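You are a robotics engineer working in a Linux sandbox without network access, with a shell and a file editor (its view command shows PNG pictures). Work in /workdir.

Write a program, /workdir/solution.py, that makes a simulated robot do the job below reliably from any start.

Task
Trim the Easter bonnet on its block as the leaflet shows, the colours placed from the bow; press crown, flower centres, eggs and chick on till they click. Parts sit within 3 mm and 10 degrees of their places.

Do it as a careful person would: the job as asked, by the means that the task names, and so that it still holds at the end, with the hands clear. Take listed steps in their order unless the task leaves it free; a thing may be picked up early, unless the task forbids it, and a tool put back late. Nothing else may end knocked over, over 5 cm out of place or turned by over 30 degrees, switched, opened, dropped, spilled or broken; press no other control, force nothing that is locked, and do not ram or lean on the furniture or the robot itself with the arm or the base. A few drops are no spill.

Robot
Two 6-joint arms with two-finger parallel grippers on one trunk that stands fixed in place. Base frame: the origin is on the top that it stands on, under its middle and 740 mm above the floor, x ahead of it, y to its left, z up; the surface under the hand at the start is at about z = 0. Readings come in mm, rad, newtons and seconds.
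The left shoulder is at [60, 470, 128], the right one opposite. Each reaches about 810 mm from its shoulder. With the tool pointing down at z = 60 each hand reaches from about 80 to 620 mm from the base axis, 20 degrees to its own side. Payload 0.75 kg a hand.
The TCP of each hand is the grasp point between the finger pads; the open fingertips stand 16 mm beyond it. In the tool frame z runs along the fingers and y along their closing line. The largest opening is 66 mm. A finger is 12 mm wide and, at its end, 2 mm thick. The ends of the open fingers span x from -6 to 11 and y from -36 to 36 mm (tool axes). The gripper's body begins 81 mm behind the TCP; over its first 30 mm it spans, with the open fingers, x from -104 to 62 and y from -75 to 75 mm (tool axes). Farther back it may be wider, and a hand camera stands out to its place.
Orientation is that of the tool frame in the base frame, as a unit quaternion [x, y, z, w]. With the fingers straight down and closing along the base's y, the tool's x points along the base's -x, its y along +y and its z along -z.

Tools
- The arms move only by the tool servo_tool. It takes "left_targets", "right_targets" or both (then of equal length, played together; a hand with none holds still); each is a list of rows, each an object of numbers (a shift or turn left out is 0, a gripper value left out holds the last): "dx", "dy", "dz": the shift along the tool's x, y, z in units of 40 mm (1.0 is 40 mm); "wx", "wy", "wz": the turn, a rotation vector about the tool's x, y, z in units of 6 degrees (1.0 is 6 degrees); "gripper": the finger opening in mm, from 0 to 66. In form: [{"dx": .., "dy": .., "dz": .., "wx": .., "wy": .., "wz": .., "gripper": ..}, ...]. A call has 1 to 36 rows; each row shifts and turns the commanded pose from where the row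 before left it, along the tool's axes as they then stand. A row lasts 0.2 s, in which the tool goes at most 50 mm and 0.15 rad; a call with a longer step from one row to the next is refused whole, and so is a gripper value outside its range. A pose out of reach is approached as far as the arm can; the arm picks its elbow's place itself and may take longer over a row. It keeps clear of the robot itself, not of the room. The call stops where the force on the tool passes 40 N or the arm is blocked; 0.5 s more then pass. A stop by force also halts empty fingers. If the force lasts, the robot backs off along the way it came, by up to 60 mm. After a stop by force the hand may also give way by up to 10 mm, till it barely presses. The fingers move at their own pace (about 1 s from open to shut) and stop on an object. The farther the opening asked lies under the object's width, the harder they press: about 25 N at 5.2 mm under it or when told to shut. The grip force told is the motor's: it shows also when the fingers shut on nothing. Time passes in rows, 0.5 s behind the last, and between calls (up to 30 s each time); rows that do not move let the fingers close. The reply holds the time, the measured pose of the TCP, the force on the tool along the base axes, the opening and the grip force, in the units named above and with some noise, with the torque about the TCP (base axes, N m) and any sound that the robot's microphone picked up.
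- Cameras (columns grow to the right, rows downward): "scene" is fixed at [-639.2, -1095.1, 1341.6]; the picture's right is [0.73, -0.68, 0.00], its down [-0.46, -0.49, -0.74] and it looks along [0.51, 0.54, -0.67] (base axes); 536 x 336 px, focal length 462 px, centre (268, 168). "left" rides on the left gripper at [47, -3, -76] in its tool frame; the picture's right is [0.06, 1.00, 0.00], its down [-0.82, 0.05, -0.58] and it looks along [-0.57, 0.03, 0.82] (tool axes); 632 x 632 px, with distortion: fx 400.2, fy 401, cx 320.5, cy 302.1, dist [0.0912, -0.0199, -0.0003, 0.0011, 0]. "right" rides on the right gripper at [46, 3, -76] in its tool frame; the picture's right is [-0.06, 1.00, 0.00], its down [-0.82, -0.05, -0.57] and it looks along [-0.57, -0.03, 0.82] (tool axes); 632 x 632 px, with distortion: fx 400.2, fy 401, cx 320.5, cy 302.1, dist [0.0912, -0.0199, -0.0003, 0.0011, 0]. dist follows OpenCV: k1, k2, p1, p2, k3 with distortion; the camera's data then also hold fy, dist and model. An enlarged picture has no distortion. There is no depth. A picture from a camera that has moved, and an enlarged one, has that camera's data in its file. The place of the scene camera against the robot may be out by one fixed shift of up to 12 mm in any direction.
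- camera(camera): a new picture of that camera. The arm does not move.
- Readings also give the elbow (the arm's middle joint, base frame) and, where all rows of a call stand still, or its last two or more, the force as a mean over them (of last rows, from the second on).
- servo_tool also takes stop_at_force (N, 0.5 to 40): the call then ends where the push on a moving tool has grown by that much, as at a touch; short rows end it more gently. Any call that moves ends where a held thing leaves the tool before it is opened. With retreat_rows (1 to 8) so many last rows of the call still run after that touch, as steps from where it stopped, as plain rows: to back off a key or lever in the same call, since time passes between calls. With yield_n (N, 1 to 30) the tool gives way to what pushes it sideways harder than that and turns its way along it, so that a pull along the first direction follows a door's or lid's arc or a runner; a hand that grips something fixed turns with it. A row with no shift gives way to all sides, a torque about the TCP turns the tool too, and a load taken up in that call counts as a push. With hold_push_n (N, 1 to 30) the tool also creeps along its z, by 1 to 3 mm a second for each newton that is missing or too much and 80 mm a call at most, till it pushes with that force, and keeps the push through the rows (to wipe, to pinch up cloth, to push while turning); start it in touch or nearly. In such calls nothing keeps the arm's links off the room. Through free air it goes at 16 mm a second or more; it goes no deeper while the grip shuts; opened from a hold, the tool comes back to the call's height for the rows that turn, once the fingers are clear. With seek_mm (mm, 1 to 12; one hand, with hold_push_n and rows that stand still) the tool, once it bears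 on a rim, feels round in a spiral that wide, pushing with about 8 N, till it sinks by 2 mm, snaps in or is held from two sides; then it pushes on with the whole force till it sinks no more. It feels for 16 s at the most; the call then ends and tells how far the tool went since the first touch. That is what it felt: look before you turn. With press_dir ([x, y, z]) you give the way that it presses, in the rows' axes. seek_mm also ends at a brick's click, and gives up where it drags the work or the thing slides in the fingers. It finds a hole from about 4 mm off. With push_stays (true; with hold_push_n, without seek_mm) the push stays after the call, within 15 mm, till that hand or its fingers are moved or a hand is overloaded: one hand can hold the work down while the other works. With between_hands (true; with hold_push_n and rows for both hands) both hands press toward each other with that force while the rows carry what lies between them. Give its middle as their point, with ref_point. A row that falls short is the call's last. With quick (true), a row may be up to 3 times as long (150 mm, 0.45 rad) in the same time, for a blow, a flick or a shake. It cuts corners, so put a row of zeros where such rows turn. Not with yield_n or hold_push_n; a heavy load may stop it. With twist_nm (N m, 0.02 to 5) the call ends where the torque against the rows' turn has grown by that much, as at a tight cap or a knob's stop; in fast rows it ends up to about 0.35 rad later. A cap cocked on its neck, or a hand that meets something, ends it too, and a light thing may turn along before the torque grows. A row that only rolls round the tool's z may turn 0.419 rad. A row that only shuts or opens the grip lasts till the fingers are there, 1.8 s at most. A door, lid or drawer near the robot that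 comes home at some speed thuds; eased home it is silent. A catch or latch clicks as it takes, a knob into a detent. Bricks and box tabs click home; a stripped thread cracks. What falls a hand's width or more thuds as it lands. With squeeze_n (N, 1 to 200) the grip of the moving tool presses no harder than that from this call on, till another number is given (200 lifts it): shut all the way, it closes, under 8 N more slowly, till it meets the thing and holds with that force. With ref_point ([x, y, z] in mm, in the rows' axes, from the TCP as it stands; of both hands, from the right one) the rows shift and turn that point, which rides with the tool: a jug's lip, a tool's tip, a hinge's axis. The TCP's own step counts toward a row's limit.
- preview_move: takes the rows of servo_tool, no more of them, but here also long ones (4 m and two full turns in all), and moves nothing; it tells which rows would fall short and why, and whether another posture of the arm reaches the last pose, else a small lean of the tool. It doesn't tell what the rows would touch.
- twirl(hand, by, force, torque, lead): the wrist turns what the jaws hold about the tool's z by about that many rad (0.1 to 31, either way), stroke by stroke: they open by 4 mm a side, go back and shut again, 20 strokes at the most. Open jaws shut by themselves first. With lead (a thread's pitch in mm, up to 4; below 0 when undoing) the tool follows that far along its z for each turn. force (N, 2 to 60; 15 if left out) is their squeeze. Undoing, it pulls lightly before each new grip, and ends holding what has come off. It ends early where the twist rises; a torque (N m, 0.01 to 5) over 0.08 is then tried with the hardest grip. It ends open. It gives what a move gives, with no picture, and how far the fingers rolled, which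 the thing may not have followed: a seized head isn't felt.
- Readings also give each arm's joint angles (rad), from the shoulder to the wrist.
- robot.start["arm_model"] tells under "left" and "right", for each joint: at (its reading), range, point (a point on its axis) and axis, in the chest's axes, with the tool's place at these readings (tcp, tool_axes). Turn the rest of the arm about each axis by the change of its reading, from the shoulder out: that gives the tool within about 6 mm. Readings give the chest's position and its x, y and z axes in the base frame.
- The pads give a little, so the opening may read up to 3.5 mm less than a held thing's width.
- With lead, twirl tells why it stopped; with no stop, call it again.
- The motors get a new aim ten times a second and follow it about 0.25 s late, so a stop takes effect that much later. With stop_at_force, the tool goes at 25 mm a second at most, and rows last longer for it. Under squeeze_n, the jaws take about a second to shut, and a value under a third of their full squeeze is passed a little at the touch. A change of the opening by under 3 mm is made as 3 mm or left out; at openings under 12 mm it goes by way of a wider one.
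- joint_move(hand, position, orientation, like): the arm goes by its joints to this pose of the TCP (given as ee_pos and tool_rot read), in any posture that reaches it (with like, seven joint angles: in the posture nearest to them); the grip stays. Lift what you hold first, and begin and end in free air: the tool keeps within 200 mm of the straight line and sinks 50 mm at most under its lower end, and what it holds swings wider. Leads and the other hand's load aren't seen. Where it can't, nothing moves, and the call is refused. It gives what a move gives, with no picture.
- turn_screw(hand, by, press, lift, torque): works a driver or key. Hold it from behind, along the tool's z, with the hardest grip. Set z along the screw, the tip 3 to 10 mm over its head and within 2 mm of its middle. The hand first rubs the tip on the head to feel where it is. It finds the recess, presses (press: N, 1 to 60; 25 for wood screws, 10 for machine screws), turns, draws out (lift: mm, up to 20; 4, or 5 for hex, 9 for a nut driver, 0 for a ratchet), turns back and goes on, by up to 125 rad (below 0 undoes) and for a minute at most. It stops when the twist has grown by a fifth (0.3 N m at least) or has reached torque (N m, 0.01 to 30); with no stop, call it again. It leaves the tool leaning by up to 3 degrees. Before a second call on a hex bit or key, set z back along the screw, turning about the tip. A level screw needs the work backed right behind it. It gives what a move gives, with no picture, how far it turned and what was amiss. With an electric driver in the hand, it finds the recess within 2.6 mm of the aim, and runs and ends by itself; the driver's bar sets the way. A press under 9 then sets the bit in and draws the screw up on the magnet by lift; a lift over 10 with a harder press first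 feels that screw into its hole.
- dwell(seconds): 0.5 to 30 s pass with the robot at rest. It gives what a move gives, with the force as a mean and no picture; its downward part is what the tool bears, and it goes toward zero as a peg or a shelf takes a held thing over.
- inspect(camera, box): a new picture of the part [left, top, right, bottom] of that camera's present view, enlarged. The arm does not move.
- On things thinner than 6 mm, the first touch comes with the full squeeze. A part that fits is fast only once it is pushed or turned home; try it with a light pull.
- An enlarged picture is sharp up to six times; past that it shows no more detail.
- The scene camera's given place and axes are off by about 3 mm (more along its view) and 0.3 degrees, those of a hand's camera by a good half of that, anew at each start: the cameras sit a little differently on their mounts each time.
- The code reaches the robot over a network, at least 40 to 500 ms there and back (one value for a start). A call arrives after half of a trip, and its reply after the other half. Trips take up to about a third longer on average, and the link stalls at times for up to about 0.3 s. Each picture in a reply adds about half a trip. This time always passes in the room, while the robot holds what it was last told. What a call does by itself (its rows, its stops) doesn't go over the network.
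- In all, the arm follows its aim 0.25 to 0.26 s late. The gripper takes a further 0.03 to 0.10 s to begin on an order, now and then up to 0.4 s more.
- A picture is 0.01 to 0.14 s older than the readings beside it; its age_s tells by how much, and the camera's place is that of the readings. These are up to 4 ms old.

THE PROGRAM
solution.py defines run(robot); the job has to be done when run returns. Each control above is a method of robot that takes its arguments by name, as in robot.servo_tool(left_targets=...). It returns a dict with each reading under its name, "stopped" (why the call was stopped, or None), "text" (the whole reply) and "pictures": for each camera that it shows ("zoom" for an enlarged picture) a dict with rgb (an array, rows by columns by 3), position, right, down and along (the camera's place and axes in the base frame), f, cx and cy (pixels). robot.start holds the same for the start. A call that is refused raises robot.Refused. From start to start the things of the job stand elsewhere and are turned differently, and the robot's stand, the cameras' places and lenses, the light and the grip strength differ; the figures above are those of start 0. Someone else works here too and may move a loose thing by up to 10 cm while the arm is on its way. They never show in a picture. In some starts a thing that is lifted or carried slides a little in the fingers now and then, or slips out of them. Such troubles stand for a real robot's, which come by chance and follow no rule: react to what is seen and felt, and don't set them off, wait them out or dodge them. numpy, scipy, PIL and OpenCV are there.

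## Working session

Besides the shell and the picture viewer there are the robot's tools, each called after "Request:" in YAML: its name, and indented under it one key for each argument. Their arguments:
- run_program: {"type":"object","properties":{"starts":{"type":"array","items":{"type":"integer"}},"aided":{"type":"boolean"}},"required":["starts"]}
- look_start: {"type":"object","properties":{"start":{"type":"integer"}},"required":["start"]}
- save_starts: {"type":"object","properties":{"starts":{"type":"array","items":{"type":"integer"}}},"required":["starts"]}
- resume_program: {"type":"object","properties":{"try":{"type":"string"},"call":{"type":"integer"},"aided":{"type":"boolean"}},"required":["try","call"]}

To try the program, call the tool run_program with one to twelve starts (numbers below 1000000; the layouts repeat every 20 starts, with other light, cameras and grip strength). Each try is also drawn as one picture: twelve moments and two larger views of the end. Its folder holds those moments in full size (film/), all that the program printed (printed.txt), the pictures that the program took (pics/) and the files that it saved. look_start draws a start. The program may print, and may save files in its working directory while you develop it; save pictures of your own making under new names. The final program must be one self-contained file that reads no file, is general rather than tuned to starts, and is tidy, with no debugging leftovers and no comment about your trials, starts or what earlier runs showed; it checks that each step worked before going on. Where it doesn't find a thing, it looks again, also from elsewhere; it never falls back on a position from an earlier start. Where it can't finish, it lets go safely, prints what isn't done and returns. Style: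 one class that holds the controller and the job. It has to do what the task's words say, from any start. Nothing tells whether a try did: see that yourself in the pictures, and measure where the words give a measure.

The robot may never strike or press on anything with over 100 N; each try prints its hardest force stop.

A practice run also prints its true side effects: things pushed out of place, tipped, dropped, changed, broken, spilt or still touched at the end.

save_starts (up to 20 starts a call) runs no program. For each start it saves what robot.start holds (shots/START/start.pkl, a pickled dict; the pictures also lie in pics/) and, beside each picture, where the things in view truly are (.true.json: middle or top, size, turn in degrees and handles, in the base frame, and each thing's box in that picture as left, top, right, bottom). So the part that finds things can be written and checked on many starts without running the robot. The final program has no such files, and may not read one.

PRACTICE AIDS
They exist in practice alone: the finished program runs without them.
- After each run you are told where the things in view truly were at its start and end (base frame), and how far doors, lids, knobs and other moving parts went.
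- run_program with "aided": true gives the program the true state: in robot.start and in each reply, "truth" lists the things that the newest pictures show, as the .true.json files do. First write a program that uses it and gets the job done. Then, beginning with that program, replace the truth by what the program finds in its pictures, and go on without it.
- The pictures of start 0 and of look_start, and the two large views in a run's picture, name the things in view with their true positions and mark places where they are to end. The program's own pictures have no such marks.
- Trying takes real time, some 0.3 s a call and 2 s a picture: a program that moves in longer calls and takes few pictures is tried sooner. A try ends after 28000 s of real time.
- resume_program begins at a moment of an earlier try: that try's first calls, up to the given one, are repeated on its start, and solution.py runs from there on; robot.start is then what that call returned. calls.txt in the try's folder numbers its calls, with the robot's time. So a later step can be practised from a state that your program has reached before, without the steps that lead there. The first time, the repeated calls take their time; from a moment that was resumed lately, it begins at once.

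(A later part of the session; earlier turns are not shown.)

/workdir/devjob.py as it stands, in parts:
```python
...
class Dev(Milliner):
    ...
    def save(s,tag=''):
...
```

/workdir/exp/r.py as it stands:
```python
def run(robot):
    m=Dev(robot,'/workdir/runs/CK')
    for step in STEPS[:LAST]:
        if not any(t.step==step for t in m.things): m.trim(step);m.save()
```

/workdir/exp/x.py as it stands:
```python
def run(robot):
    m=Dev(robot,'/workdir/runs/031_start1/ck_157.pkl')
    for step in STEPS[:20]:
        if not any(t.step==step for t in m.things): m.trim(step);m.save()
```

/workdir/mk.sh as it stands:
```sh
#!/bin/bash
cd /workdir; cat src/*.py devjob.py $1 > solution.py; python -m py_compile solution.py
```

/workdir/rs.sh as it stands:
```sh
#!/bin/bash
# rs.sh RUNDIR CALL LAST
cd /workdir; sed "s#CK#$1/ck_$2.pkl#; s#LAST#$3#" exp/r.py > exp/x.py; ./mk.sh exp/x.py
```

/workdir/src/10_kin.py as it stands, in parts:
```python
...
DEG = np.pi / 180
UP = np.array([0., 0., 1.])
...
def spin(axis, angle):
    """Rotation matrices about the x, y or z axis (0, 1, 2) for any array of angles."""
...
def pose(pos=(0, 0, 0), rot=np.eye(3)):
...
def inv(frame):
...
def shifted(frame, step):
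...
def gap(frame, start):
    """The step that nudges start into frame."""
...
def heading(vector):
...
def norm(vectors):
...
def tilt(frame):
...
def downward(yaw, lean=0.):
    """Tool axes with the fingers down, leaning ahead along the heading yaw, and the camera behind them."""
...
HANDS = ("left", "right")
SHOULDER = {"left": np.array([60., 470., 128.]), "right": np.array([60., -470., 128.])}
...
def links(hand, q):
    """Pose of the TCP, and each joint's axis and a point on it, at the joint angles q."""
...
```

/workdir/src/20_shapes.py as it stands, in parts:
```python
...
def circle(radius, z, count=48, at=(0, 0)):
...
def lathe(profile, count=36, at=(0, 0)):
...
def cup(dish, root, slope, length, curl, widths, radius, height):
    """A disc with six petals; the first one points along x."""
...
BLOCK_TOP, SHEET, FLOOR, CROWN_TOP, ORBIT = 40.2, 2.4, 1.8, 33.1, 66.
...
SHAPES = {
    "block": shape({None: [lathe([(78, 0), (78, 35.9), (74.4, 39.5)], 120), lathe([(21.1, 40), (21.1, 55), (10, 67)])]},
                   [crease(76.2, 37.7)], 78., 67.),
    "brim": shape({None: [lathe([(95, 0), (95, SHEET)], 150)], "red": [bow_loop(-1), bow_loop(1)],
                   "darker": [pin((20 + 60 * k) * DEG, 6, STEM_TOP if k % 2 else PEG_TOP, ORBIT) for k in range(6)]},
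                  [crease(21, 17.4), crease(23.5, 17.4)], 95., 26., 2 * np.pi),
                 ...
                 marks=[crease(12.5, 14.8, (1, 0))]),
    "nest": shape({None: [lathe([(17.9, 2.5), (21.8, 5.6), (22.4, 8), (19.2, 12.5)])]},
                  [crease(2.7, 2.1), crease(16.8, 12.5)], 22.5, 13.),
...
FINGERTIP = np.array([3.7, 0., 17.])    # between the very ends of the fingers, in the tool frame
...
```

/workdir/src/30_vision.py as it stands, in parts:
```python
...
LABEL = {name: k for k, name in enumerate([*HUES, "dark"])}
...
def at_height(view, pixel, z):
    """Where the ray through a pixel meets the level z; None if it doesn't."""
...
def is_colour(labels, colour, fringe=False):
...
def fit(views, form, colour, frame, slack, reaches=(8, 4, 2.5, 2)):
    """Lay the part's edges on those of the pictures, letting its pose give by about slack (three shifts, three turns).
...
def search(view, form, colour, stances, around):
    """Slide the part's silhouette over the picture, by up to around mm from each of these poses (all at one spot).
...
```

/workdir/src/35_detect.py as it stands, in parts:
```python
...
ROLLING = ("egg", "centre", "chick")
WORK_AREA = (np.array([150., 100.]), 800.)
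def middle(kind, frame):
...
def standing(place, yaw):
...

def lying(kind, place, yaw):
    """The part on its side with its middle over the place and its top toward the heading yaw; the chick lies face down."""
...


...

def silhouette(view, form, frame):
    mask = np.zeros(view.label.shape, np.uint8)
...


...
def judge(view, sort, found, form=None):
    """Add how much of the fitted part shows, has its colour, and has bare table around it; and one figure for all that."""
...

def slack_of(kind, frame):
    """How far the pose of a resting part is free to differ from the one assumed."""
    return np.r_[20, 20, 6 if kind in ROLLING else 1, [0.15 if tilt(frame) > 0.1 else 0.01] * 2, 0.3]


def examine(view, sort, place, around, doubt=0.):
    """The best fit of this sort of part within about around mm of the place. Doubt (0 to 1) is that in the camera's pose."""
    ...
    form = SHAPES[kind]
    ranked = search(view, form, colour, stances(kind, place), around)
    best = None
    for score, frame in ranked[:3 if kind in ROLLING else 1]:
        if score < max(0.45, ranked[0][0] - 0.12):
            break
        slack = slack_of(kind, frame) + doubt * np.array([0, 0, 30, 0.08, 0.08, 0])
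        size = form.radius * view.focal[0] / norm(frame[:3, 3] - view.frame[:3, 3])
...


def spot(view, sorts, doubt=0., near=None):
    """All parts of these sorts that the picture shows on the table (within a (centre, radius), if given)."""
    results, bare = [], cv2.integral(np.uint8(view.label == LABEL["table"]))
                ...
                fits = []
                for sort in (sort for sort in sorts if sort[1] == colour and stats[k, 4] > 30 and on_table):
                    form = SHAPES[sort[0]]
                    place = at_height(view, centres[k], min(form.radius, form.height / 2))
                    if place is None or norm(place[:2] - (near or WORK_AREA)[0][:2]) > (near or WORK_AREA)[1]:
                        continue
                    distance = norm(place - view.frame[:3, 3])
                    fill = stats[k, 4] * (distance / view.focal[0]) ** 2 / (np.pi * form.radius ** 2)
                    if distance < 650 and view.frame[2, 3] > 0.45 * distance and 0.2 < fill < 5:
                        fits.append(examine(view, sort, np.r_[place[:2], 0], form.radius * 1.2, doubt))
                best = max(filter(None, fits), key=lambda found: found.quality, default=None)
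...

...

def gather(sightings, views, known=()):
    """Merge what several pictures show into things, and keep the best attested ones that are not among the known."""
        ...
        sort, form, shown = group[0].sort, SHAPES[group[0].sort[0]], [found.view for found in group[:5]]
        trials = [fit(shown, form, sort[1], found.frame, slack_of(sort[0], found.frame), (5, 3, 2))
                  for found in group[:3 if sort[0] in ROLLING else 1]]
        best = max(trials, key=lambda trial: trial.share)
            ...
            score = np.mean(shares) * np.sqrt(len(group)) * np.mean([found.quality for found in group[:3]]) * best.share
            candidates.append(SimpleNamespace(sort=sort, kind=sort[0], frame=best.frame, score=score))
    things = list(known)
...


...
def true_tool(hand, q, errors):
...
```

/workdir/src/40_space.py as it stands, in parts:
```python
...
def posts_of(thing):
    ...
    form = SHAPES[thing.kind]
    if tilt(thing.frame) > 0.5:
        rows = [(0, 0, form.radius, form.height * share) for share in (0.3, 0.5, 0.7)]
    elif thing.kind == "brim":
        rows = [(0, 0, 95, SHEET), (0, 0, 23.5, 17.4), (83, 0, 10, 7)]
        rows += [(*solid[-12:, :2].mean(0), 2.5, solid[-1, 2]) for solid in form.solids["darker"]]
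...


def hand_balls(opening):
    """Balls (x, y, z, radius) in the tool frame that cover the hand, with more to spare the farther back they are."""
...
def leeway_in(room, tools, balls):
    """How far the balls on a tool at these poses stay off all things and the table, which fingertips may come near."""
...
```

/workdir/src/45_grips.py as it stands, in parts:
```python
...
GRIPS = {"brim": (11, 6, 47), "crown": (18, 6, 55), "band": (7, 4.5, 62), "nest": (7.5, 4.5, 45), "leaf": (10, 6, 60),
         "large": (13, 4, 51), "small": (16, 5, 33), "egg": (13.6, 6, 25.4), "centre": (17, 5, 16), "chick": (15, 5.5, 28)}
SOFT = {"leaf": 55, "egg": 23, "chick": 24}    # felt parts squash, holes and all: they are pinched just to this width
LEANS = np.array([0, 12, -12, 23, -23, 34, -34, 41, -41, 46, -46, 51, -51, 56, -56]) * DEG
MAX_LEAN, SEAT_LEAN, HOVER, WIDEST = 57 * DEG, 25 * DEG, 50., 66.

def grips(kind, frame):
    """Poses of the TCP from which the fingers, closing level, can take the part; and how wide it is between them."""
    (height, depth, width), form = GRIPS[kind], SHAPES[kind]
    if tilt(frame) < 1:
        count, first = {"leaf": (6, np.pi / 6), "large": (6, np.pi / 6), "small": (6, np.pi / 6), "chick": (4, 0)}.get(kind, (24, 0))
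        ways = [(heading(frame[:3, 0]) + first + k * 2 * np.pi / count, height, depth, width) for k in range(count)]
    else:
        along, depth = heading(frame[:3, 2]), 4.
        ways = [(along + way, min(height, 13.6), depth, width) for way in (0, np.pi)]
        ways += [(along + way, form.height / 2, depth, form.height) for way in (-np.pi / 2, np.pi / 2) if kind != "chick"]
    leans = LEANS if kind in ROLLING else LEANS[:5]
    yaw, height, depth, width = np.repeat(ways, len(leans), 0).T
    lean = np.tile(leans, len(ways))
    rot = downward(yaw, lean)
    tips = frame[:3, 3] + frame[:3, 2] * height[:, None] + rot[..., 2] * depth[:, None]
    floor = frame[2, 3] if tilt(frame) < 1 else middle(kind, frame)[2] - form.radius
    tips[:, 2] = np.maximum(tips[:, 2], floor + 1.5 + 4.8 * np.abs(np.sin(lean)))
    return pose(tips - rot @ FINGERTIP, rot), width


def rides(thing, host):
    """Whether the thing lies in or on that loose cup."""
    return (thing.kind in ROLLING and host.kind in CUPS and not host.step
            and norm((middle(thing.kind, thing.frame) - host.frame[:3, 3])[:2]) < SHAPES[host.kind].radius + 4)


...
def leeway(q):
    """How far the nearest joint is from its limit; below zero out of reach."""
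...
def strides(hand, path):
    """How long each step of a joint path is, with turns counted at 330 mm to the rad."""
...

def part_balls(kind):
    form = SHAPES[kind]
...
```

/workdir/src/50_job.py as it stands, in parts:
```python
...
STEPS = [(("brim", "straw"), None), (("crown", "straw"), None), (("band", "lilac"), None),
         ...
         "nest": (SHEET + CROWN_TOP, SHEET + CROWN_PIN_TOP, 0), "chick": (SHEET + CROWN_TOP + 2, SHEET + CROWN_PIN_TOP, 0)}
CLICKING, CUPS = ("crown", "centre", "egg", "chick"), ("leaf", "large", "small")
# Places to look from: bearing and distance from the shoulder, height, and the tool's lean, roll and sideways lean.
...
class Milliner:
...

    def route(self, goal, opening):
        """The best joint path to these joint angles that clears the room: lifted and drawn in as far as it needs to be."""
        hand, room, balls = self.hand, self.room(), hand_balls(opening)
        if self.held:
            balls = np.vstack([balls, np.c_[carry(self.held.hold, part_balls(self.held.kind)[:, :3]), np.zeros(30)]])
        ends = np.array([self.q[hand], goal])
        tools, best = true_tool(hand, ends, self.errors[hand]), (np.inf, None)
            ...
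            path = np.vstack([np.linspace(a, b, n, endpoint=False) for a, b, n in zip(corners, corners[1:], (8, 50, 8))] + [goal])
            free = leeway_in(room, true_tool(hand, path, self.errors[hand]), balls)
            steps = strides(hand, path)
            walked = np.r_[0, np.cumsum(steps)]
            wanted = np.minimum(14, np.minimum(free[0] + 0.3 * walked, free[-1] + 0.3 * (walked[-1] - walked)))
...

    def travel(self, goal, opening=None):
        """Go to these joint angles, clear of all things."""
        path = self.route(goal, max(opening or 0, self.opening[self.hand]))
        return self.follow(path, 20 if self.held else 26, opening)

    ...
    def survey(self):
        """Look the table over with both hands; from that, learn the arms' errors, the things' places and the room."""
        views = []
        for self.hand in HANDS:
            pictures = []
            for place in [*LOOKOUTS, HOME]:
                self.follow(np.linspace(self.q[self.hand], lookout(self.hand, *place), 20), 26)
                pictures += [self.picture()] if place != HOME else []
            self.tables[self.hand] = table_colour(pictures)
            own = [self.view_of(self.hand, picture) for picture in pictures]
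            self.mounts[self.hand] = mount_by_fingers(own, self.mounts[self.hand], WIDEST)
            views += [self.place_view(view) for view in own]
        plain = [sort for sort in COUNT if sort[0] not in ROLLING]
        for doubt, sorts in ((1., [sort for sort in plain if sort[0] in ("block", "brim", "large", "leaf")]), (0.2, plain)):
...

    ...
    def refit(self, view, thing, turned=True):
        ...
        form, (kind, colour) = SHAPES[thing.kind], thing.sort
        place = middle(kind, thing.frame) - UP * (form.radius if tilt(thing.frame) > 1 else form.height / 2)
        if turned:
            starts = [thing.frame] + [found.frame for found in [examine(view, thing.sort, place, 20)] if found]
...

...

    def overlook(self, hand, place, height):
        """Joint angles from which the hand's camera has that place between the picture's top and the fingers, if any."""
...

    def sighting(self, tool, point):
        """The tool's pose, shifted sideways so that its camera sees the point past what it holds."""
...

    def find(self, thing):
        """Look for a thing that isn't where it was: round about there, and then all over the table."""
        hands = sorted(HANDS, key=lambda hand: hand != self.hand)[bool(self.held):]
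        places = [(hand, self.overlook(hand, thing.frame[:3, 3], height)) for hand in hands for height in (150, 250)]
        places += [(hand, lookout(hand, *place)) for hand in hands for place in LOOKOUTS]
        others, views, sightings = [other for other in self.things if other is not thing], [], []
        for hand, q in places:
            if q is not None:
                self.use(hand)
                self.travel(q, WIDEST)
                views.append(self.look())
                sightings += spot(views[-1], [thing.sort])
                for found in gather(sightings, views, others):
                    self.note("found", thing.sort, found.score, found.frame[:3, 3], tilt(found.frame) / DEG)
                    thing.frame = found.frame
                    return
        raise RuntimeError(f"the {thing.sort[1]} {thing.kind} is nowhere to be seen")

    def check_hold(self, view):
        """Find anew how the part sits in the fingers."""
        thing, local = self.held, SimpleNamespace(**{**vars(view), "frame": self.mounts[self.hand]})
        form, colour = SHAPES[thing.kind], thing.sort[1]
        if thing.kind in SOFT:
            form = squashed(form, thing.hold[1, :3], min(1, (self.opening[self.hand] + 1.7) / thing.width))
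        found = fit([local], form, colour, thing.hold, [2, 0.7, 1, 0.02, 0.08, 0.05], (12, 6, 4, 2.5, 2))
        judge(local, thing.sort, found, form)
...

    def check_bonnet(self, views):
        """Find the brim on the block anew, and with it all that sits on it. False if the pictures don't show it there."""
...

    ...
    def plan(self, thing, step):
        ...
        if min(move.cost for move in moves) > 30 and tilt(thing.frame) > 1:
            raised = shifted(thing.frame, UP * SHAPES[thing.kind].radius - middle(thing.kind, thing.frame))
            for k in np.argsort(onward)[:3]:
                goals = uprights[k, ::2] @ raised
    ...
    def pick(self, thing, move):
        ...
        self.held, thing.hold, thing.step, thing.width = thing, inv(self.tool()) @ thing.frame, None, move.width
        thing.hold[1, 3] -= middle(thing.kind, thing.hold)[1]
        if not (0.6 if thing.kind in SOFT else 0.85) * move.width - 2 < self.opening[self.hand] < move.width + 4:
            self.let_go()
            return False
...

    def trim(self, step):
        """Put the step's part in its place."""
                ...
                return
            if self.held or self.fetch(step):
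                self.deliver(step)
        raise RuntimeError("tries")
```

View /workdir/tmp/m.png

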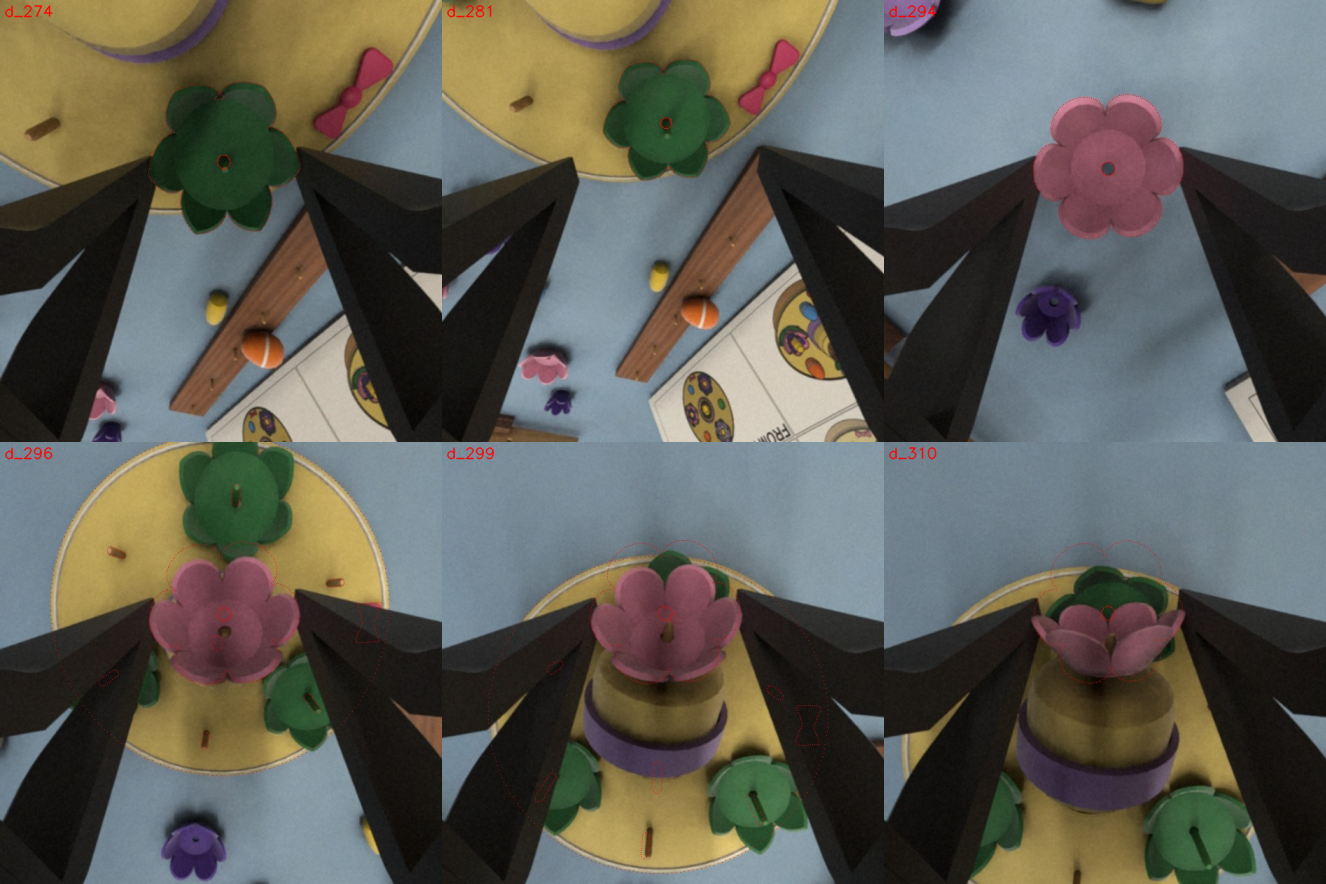

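```bash
cd /workdir; python - <<'E'
s=open('src/50_job.py').read()
s=s.replace('''    def route(self, goal, opening):
        """The best joint path to these joint angles that clears the room: lifted and drawn in as far as it needs to be."""
        hand, room, balls = self.hand, self.room(), hand_balls(opening)
        if self.held:
            balls = np.vstack([balls, np.c_[carry(self.held.hold, part_balls(self.held.kind)[:, :3]), np.zeros(30)]])
''','''    def headroom(self, path, opening=0.):
        """How far the hand and what it holds stay off all things, at each of these joint angles."""
        balls = hand_balls(max(opening, self.opening[self.hand]))
        if self.held:
            points = carry(self.held.hold, part_points(self.held.kind))
            balls = np.vstack([balls, np.c_[points, np.zeros(len(points))]])
        return leeway_in(self.room(), true_tool(self.hand, path, self.errors[self.hand]), balls)

    def route(self, goal, opening):
        """The best joint path to these joint angles that clears the room: lifted and drawn in as far as it needs to be."""
        hand = self.hand
''')
s=s.replace('''            free = leeway_in(room, true_tool(hand, path, self.errors[hand]), balls)
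            steps = strides(hand, path)
''','''            free, steps = self.headroom(path, opening), strides(hand, path)
''')
s=s.replace('''        path = self.route(goal, max(opening or 0, self.opening[self.hand]))
        return self.follow(path, 20 if self.held else 26, opening)''','''        self.follow(self.route(goal, opening or 0), 20 if self.held else 26, opening)''')
s=s.replace('''        views = []
        for lift in (23, 10):
            if lift == 23:
                self.travel(self.near(self.sighting(over(clear + lift), seat(clear)[:3, 3]) if on_brim else over(clear + lift)))
            else:
                self.glide(over(clear + 20))
                self.glide(over(clear + lift))
            views.append(self.look())
''','''        views = []
        for stage in range(2):
            if stage:
                self.travel(self.near(over(clear + 20)))
                self.glide(over(clear + 10))
            else:
                outlooks = np.array([self.near(self.sighting(over(clear + lift), seat(clear)[:3, 3]) if on_brim else over(clear + lift))
                                     for lift in range(23, 100, 8)])
                self.travel(outlooks[np.argmax(np.minimum(self.headroom(outlooks), 12))])
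            views.append(self.look())
''')
a=s.index("        found = fit([local], form, colour, thing.hold");b=s.index("    def check_bonnet")
s=s[:a]+'''
        def fitted(start, slack):
            return judge(local, thing.sort, fit([local], form, colour, start, slack, (12, 6, 4, 2.5, 2)), form)

        found = fitted(thing.hold, [2, 0.7, 1, 0.02, 0.08, 0.05])
        if found.quality < 0.8 * thing.hold_quality:
            pivot = pose(FINGERTIP - UP * 5)
            swung = pivot @ pose(rot=spin(1, np.arange(-70, 71, 10) * DEG)) @ inv(pivot) @ thing.hold
            starts = sorted((search(local, form, colour, [start], 10)[0] for start in swung), key=lambda result: -result[0])
            found = max(found, *(fitted(start, [4, 0.7, 4, 0.05, 0.15, 0.1]) for _, start in starts[:4]), key=lambda found: found.quality)
            self.note("searched")
        self.note("hold", found.share, found.filled, gap(found.frame, thing.hold) * [1, 1, 1, 57, 57, 57], self.opening[self.hand])
        self.show(view, (form, view.tool @ found.frame))
        if self.opening[self.hand] < 0.4 * thing.width or found.filled < 0.5 or found.quality < 0.25:
            raise RuntimeError("the part has left the fingers")
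        thing.hold, thing.hold_quality = found.frame, found.quality

'''+s[b:]
s=s.replace('''        thing.hold[1, 3] -= middle(thing.kind, thing.hold)[1]
''','''        thing.hold[1, 3] -= middle(thing.kind, thing.hold)[1]
        thing.hold_quality = 0.7
''')
open('src/50_job.py','w').write(s)
s=open('src/45_grips.py').read()
a=s.index("def part_balls")
s=s[:a]+'''def part_points(kind):
    """Points all over the part, close enough together that no pin gets between them."""
    form = SHAPES[kind]
    if kind == "brim":
        return circle(form.radius, 0, 30)
    return lathe([(form.radius * 0.35, 0), (form.radius * 0.7, 0), (form.radius, form.height / 2), (0, form.height)], 10)
'''
open('src/45_grips.py','w').write(s)
E
./rs.sh 039_start1 281 20
```

```text
(no output)
```

Request:
resume_program:
  try: "039_start1"
  call: 281
  aided: true

```text
start 1: the program crashed; ended at 674 s after 74 calls; force stops 0; side effects: none; picture: runs/040_start1/film.png
truly, at the start (base frame, mm): wooden hat block middle [333.0, 22.0, 34.0], turned -109.0 degrees; bonnet brim middle [273.0, 273.0, 13.0], turned 158.0 degrees; lilac hatband middle [484.0, 201.0, 7.0], turned 101.0 degrees; yarn nest middle [496.0, 314.0, 7.0], turned 171.0 degrees; felt leaf ring middle [232.0, -133.0, 6.0], turned -94.0 degrees; large pink flower middle [404.0, -320.0, 9.0], turned -6.0 degrees; small purple flower middle [444.0, -392.0, 9.0], turned 35.0 degrees; felt leaf ring middle [215.0, -341.0, 6.0], turned -99.0 degrees; large lilac flower middle [292.0, -342.0, 9.0], turned 165.0 degrees; small white flower middle [154.0, -62.0, 9.0], turned -121.0 degrees; felt leaf ring middle [141.0, -223.0, 6.0], turned 149.0 degrees; large purple flower middle [307.0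, -158.0, 9.0], turned -5.0 degrees; small pink flower middle [283.0, -244.0, 9.0], turned -179.0 degrees; bonnet crown middle [480.0, 63.0, 26.0], turned -98.0 degrees; felt chick middle [480.0, 393.0, 12.0], turned 7.0 degrees; flower centre middle [419.0, 244.0, 8.0], turned -168.0 degrees
truly, at the end (base frame, mm): bonnet brim middle [333.0, 23.0, 53.0], turned 92.0 degrees; lilac hatband middle [332.0, 23.0, 50.0], turned 99.0 degrees; yarn nest middle [496.0, 314.0, 7.0], turned 171.0 degrees; felt leaf ring middle [271.0, -2.0, 49.0], turned -148.0 degrees; large pink flower middle [342.0, 88.0, 55.0], turned -59.0 degrees; small purple flower middle [444.0, -392.0, 9.0], turned 35.0 degrees; felt leaf ring middle [385.0, -18.0, 49.0], turned -146.0 degrees; large lilac flower middle [271.0, -2.0, 55.0], turned -178.0 degrees; small white flower middle [154.0, -62.0, 9.0], turned -121.0 degrees; felt leaf ring middle [342.0, 87.0, 49.0], turned -148.0 degrees; large purple flower middle [333.0, -93.0, 9.0], turned -130.0 degrees; small pink flower middle [283.0, -244.0, 9.0], turned -179.0 degrees; bonnet crown middle [332.0, 23.0, 70.0], turned -97.0 degrees; felt chick middle [480.0, 393.0, 12.0], turned 7.0 degrees; flower centre middle [419.0, 244.0, 8.0], turned -168.0 degrees; blue felt egg middle [357.0, -219.0, 12.0], turned 133.0 degrees
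 -0.65 -0.04] [1.1, 1.7, 2.2]
[338 644s r] lowered 1.67 [-0.26 -0.81  1.67  1.36 -0.95  0.2 ] [0.3, 2.0, 12.9]
[342 650s r] bonnet 0.96 136.0 [-0.02  0.18 -0.06  0.03 -0.04 -0.05] 39.95
[342 650s r] seat large 0.95 0.97 [-0.28  0.1   2.87  0.04  0.02  0.1 ]
[342 650s r] seated True False
[342 650s r] checkpoint 
[342 650s r] move (('large', 'purple'), 320) ('large', 'purple') 2.27 True 12.0 [ 308.41 -158.39   -0.17]
[344 656s r] refit large [0.93 0.93] [ 0.02 -0.27  0.39 -0.18 -0.42 -0.1 ] 1.0 0
[347 662s r] settled 1 [-0.06  0.09 -0.4 ]
[348 662s r] refit large [0.89 0.89] [-0.11  0.17  0.18 -0.2  -0.11  0.02] 1.0 0
[351 665s r] refit large [0.86 0.86] [-0.08 -0.2   0.09  0.07 -0.05  0.02] 1.0 0
[352 667s r] gripped large 0.2 49.7 33.0 [ 0.28 -0.33  0.03]
[354 669s r] hold 0.91 0.95 [-0.09 -0.36 -0.32  0.44  0.5   0.1 ] 49.7
  [355] TEXT ['stopped in row 18 (right hand): the held thing left the tool; the commanded pose is now the measured one'] []
Traceback (most recent call last):
  File "solution.py", line 1579, in run
    if not any(t.step==step for t in m.things): m.trim(step);m.save()
                                                ~~~~~~^^^^^^
  File "solution.py", line 1536, in trim
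    self.deliver(step)
    ~~~~~~~~~~~~^^^^^^
  File "solution.py", line 1523, in deliver
    elif self.slip_on(step, move.goal):
         ~~~~~~~~~~~~^^^^^^^^^^^^^^^^^
  File "solution.py", line 1475, in slip_on
    self.travel(outlooks[np.argmax(np.minimum(self.headroom(outlooks), 12))])
    ~~~~~~~~~~~^^^^^^^^^^^^^^^^^^^^^^^^^^^^^^^^^^^^^^^^^^^^^^^^^^^^^^^^^^^^^^
  File "solution.py", line 1130, in travel
    self.follow(self.route(goal, opening or 0), 20 if self.held else 26, opening)
    ~~~~~~~~~~~^^^^^^^^^^^^^^^^^^^^^^^^^^^^^^^^^^^^^^^^^^^^^^^^^^^^^^^^^^^^^^^^^^
  File "solution.py", line 1038, in follow
    return self.play(links(self.hand, rows + SAG * weight + ways * (STICK + DRAG * np.abs(weight)))[0], opening, **options)
           ~~~~~~~~~^^^^^^^^^^^^^^^^^^^^^^^^^^^^^^^^^^^^^^^^^^^^^^^^^^^^^^^^^^^^^^^^^^^^^^^^^^^^^^^^^^^^^^^^^^^^^^^^^^^^^^^
  File "solution.py", line 1020, in play
    raise RuntimeError(self.reply["stopped"])
RuntimeError: stopped in row 18 (right hand): the held thing left the tool; the commanded pose is now the measured one
```

```bash
cd /workdir; python - <<'E'
s=open('src/20_shapes.py').read()
s=s.replace("lathe([(17.9, 2.5)","lathe([(12, 0), (17.9, 2.5)")
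open('src/20_shapes.py','w').write(s)

s=open('src/35_detect.py').read()
a=s.index("def lying(");b=s.index("def silhouette")
s=s[:a]+'''def levels(kind, frame):
    """Heights of the points all over the part."""
    return carry(frame, np.vstack(SHAPES[kind].solids[None]))[..., 2]


def rested(kind, place, yaw, tip, twist=0.):
    """The part twisted, tipped toward the heading yaw, and set down with its middle over the place."""
    rot = spin(2, yaw) @ spin(1, tip) @ spin(2, twist)
    frame = pose(place - rot[..., 2] * SHAPES[kind].height / 2, rot)
    return shifted(frame, UP * (place[2] - levels(kind, frame).min(-1))[..., None])


def stances(kind, place, tumbled):
    """The ways in which the part may rest at that place: as it is laid out, or after a fall."""
    period = SHAPES[kind].period if kind != "brim" else 0
    twists = np.arange(6) * period / 6 if period else np.zeros(1)
    frames = [*standing(place, twists), *(rested(kind, place, np.arange(16) * np.pi / 8, np.pi / 2) if kind in ROLLING else [])]
    if tumbled and kind not in ("block", "brim"):
        frames += [*rested(kind, place, twists, np.pi)]
        for tip in (25, 50, 75, 100, 130, 155):
            frames += [*rested(kind, place, np.arange(12)[:, None] * np.pi / 6, tip * DEG, twists[::3]).reshape(-1, 4, 4)]
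    return frames


'''+s[b:]
s=s.replace('''def slack_of(kind, frame):
    """How far the pose of a resting part is free to differ from the one assumed."""
    return np.r_[20, 20, 6 if kind in ROLLING else 1, [0.15 if tilt(frame) > 0.1 else 0.01] * 2, 0.3]
''','''def slack_of(kind, frame, tumbled=False):
    """How far the pose of a resting part is free to differ from the one assumed."""
    if tumbled:
        return np.r_[20, 20, 12, [0.04 if kind in ("block", "brim") else 0.2] * 2, 0.3]
    return np.r_[20, 20, 6 if kind in ROLLING else 1, [0.15 if tilt(frame) > 0.1 else 0.01] * 2, 0.3]
''')
s=s.replace("def examine(view, sort, place, around, doubt=0.):","def examine(view, sort, place, around, doubt=0., tumbled=False):")
s=s.replace("stances(kind, place), around)","stances(kind, place, tumbled), around)")
s=s.replace("ranked[:3 if kind in ROLLING else 1]:","ranked[:6 if tumbled else 3 if kind in ROLLING else 1]:")
s=s.replace("slack = slack_of(kind, frame) + doubt","slack = slack_of(kind, frame, tumbled) + doubt")
s=s.replace('''def spot(view, sorts, doubt=0., near=None):
    """All parts of these sorts that the picture shows on the table (within a (centre, radius), if given)."""''','''def spot(view, sorts, doubt=0., tumbled=False, bonnet=None):
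    """All parts of these sorts that the picture shows on the table, or on the bonnet if its place is given."""''')
s=s.replace('''                for sort in (sort for sort in sorts if sort[1] == colour and stats[k, 4] > 30 and on_table):
                    form = SHAPES[sort[0]]
                    place = at_height(view, centres[k], min(form.radius, form.height / 2))
                    if place is None or norm(place[:2] - (near or WORK_AREA)[0][:2]) > (near or WORK_AREA)[1]:
                        continue
''','''                for sort, level in ((sort, level) for sort in sorts for level in (0, BLOCK_TOP + 6)):
                    form = SHAPES[sort[0]]
                    place = at_height(view, centres[k], level + min(form.radius, form.height / 2))
                    if sort[1] != colour or stats[k, 4] <= 30 or place is None or norm(place[:2] - WORK_AREA[0]) > WORK_AREA[1]:
                        continue
                    if not (bonnet is not None and norm((place - bonnet)[:2]) < 100 if level else on_table):
                        continue
''')
s=s.replace("np.r_[place[:2], 0], form.radius * 1.2, doubt))","np.r_[place[:2], level], form.radius * 1.2, doubt, tumbled))")
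s=s.replace('''def gather(sightings, views, known=()):''','''def gather(sightings, views, known=(), tumbled=False):''')
s=s.replace('''slack_of(sort[0], found.frame), (5, 3, 2))
                  for found in group[:3 if sort[0] in ROLLING else 1]]''','''slack_of(sort[0], found.frame, tumbled), (5, 3, 2))
                  for found in group[:3 if sort[0] in ROLLING or tumbled else 1]]''')
open('src/35_detect.py','w').write(s)

s=open('src/40_space.py').read()
s=s.replace('''    if tilt(thing.frame) > 0.5:
        rows = [(0, 0, form.radius, form.height * share) for share in (0.3, 0.5, 0.7)]
    elif thing.kind == "brim":''','''    if tilt(thing.frame) > 0.5:
        spine = carry(thing.frame, np.outer([0.3, 0.5, 0.7], UP * form.height))
        return np.array([(x, y, form.radius, levels(thing.kind, thing.frame).max()) for x, y, _ in spine])
    if thing.kind == "brim":''')
open('src/40_space.py','w').write(s)

s=open('src/45_grips.py').read()
a=s.index("def grips(");b=s.index("def rides")
s=s[:a]+'''def grips(kind, frame):
    """Poses of the TCP from which the fingers can take the part, and how wide it is between them."""
    (height, depth, width), axis = GRIPS[kind], frame[:3, 2]
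    if kind in CUPS or abs(axis[2]) > 0.8:
        count = 6 if kind in CUPS else 4 if kind == "chick" else 24
        ways = [(*frame[:3, :3] @ way, height, depth, width) for way in circle(1, 0, count)]
    else:
        level, length = np.cross(UP, axis) / norm(axis[:2]), SHAPES[kind].height
        ways = [(*level * side, min(height, 13.6), 4, width) for side in (-1, 1)]
        ways += [(*axis * side, length / 2, 4, length) for side in (-1, 1) if kind in ("egg", "centre")]
    leans = LEANS if kind in ROLLING or tilt(frame) > 0.3 else LEANS[:5]
    ways, lean = np.repeat(ways, len(leans), 0), np.tile(leans, len(ways))
    across, (height, depth, width) = ways[:, :3], ways[:, 3:].T
    rot = spin(2, heading(across) - np.pi / 2) @ spin(0, np.arcsin(np.clip(across[:, 2], -1, 1))) @ downward(0, lean)
    tips = frame[:3, 3] + axis * height[:, None] + rot[..., 2] * depth[:, None]
    tips[:, 2] = np.maximum(tips[:, 2], levels(kind, frame).min() + 1.5 + 4.8 * np.abs(np.sin(lean)))
    return pose(tips - rot @ FINGERTIP, rot), width


'''+s[b:]
s=s.replace('''    """Whether the thing lies in or on that loose cup."""
    return (thing.kind in ROLLING and host.kind in CUPS and not host.step
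            and norm((middle(thing.kind, thing.frame) - host.frame[:3, 3])[:2]) < SHAPES[host.kind].radius + 4)''','''    """Whether the loose thing lies in or on that cup."""
    off = middle(thing.kind, thing.frame) - middle(host.kind, host.frame)
    return host.kind in CUPS and not thing.step and off[2] > 1 and norm(off[:2]) < SHAPES[host.kind].radius + 4''')
s=s.replace('LEANS = np.array','CUPS = ("leaf", "large", "small")\nLEANS = np.array',1)
open('src/45_grips.py','w').write(s)

s=open('src/50_job.py').read()
s=s.replace('CLICKING, CUPS = ("crown", "centre", "egg", "chick"), ("leaf", "large", "small")','CLICKING = ("crown", "centre", "egg", "chick")')
s=s.replace('''        place = middle(kind, thing.frame) - UP * (form.radius if tilt(thing.frame) > 1 else form.height / 2)
''','''        place = np.r_[middle(kind, thing.frame)[:2], levels(kind, thing.frame).min()]
''')
s=s.replace('''            raised = shifted(thing.frame, UP * SHAPES[thing.kind].radius - middle(thing.kind, thing.frame))
''','''            raised = shifted(thing.frame, -np.r_[middle(thing.kind, thing.frame)[:2], levels(thing.kind, thing.frame).min()])
''')
a=s.index("    def overlook");b=s.index("    def sighting")
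s=s[:a]+'''    def overlook(self, hand, place, height, roll=0.):
        """Joint angles from which the hand's camera has that place between the picture's top and the fingers, if any."""
        for lean in np.array([-5, 10, 25, 40]) * DEG:
            rot = downward(heading(place - SHOULDER[hand]), lean) @ spin(2, roll)
            sight = rot[:, 2] - 0.25 * rot[:, 0]
            q = self.solve(pose(place + sight * (height + 76) / sight[2] - rot @ self.mounts[hand][:3, 3], rot), hand)
            if leeway(q) > 0.1 and leeway_in(self.room(), links(hand, q)[0], hand_balls(WIDEST)) > 20:
                return q

'''+s[b:]
a=s.index("    def find(self");b=s.index("    def check_hold")
s=s[:a]+'''    def find(self, thing):
        """Look for a thing that isn't where it was: round about there, and then all over the table."""
        hands = sorted(HANDS, key=lambda hand: hand != self.hand)
        places = [(hand, self.overlook(hand, thing.frame[:3, 3] * [1, 1, 0], height, roll))
                  for hand in hands for height, roll in ((190, 0), (150, 1.2), (150, -1.2))]
        places += [(hand, lookout(hand, *place)) for hand in hands for place in LOOKOUTS]
        alike = [other for other in self.things if other is not thing and is_colour(LABEL[other.sort[1]], thing.sort[1])]
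        bonnet = self.the("brim").frame[:3, 3] if self.the("brim").step else None
        views, sightings = [], []
        for hand, q in places:
            if q is not None:
                self.use(hand)
                self.travel(q, WIDEST)
                views.append(self.look())
                sightings += spot(self.without(views[-1], alike), [thing.sort], 0, True, bonnet)
                for found in gather(sightings, views, [other for other in alike if other.kind == thing.kind], True):
                    self.note("found", thing.sort, found.score, found.count, found.frame[:3, 3], tilt(found.frame) / DEG)
                    self.show(views[-1], (thing.kind, found.frame))
                    if found.count > 1:
                        thing.frame = found.frame
                        return
        raise RuntimeError(f"the {thing.sort[1]} {thing.kind} is nowhere to be seen")

'''+s[b:]
s=s.replace('''            if self.held or self.fetch(step):
                self.deliver(step)
''','''            try:
                if self.held or self.fetch(step):
                    self.deliver(step)
            except RuntimeError as mishap:
                self.note("MISHAP", mishap, self.held and self.held.sort, self.tool()[:3, 3])
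                self.recover()
''')
s=s.replace('''    def trim(self, step):''','''    def recover(self):
        """After a mishap, draw the hand up; if its part is gone, find that again."""
        thing = self.held
        try:
            if thing:
                self.check_hold(self.look())
        except RuntimeError:
            self.held, thing.frame = None, standing(self.tool()[:3, 3] * [1, 1, 0], 0)
            self.set_fingers(thing.width + 7)
        self.rise(30)
        if thing and not self.held:
            self.find(thing)

    def trim(self, step):''')
open('src/50_job.py','w').write(s)
s=open('src/35_detect.py').read()
s=s.replace("frame=best.frame, score=score))","frame=best.frame, score=score, count=len(group)))")
open('src/35_detect.py','w').write(s)
E
grep -n "lying(" src/*.py; ls runs/040_start1/ck*; ./rs.sh 040_start1 342 20
```

```text
runs/040_start1/ck_313.pkl
runs/040_start1/ck_342.pkl
```

Request:
resume_program:
  try: "040_start1"
  call: 342
  aided: true

```text
start 1: the program crashed; ended at 648 s after 1 calls; force stops 0; side effects: none; picture: runs/041_start1/film.png
truly, at the start (base frame, mm): wooden hat block middle [333.0, 22.0, 34.0], turned -109.0 degrees; bonnet brim middle [273.0, 273.0, 13.0], turned 158.0 degrees; lilac hatband middle [484.0, 201.0, 7.0], turned 101.0 degrees; yarn nest middle [496.0, 314.0, 7.0], turned 171.0 degrees; felt leaf ring middle [232.0, -133.0, 6.0], turned -94.0 degrees; large pink flower middle [404.0, -320.0, 9.0], turned -6.0 degrees; small purple flower middle [444.0, -392.0, 9.0], turned 35.0 degrees; felt leaf ring middle [215.0, -341.0, 6.0], turned -99.0 degrees; large lilac flower middle [292.0, -342.0, 9.0], turned 165.0 degrees; small white flower middle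 [154.0, -62.0, 9.0], turned -121.0 degrees; felt leaf ring middle [141.0, -223.0, 6.0], turned 149.0 degrees; large purple flower middle [307.0, -158.0, 9.0], turned -5.0 degrees; small pink flower middle [283.0, -244.0, 9.0], turned -179.0 degrees; bonnet crown middle [480.0, 63.0, 26.0], turned -98.0 degrees; felt chick middle [480.0, 393.0, 12.0], turned 7.0 degrees; flower centre middle [419.0, 244.0, 8.0], turned -168.0 degrees
truly, at the end (base frame, mm): wooden hat block middle [333.0, 22.0, 34.0], turned -109.0 degrees; bonnet brim middle [333.0, 22.0, 53.0], turned 92.0 degrees; lilac hatband middle [332.0, 23.0, 50.0], turned 99.0 degrees; yarn nest middle [496.0, 314.0, 7.0], turned 171.0 degrees; felt leaf ring middle [271.0, -3.0, 49.0], turned -148.0 degrees; large pink flower middle [341.0, 88.0, 55.0], turned -59.0 degrees; small purple flower middle [444.0, -392.0, 9.0], turned 35.0 degrees; felt leaf ring middle [385.0, -18.0, 49.0], turned -146.0 degrees; large lilac flower middle [317.0, -235.0, 16.0], turned -120.0 degrees; small white flower middle [154.0, -62.0, 9.0], turned -121.0 degrees; felt leaf ring middle [341.0, 87.0, 49.0], turned -148.0 degrees; large purple flower middle [307.0, -158.0, 9.0], turned -5.0 degrees; small pink flower middle [283.0, -244.0, 9.0], turned -179.0 degrees; bonnet crown middle [332.0, 23.0, 70.0], turned -97.0 degrees; felt chick middle [480.0, 393.0, 12.0], turned 7.0 degrees; flower centre middle [419.0, 244.0, 8.0], turned -168.0 degrees
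[342 0s r] move (('large', 'purple'), 320) ('large', 'purple') 2.27 True 12.0 [ 308.41 -158.39   -0.17]
Traceback (most recent call last):
  File "solution.py", line 1617, in run
    if not any(t.step==step for t in m.things): m.trim(step);m.save()
                                                ~~~~~~^^^^^^
  File "solution.py", line 1570, in trim
    if self.held or self.fetch(step):
                    ~~~~~~~~~~^^^^^^
  File "solution.py", line 1536, in fetch
    return self.pick(thing, move)
           ~~~~~~~~~^^^^^^^^^^^^^
  File "solution.py", line 1429, in pick
    self.travel(self.near(shifted(tool, UP * (110 if thing.kind == "brim" else HOVER))), min(move.width + 8, WIDEST))
    ~~~~~~~~~~~^^^^^^^^^^^^^^^^^^^^^^^^^^^^^^^^^^^^^^^^^^^^^^^^^^^^^^^^^^^^^^^^^^^^^^^^^^^^^^^^^^^^^^^^^^^^^^^^^^^^^^
  File "solution.py", line 1146, in travel
    self.follow(self.route(goal, opening or 0), 20 if self.held else 26, opening)
    ~~~~~~~~~~~^^^^^^^^^^^^^^^^^^^^^^^^^^^^^^^^^^^^^^^^^^^^^^^^^^^^^^^^^^^^^^^^^^
  File "solution.py", line 1054, in follow
    return self.play(links(self.hand, rows + SAG * weight + ways * (STICK + DRAG * np.abs(weight)))[0], opening, **options)
           ~~~~~~~~~^^^^^^^^^^^^^^^^^^^^^^^^^^^^^^^^^^^^^^^^^^^^^^^^^^^^^^^^^^^^^^^^^^^^^^^^^^^^^^^^^^^^^^^^^^^^^^^^^^^^^^^
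  File "solution.py", line 1033, in play
    self.read(self.robot.servo_tool(**{hand + "_targets": rows}, **options))
              ~~~~~~~~~~~~~~~~~~~~~^^^^^^^^^^^^^^^^^^^^^^^^^^^^^^^^^^^^^^^^
  File "solution.py", line 1582, in call
    r=getattr(s.robot,name)(**kw);s.n+=1;s.time=r.get('time_s',s.time)
Refused: row 1 steps farther than a row can; nothing moved
```

```bash
cd /workdir; cat > exp/full.py <<'E'
def run(robot):
    t0=time.time();m=Dev(robot);m.start_up();m.survey();m.save('survey')
    for t in m.things: print('THING',t.sort,middle(t.kind,t.frame).round(1),round(tilt(t.frame)/DEG),round(t.score,2))
    failed=[]
    for step in STEPS:
        try:
            m.trim(step);m.save()
        except Exception as e:
            print('FAILED',step,traceback.format_exc()[-700:]);failed.append(step)
            if m.held:
                try: m.put(standing(m.free_spots(m.held)[0],0)@pose(rot=m.held.frame[:3,:3]))
                except Exception: break
            if len(failed)>3 or step[0][0] in('brim','crown'): break
    m.travel(lookout(m.hand,*HOME));m.show(m.look())
    print(' \n'*1500,'END',failed,round(time.time()-t0),'s real',round(time.process_time()),'s cpu')
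E
./mk.sh exp/full.py
```

```text
(no output)
```

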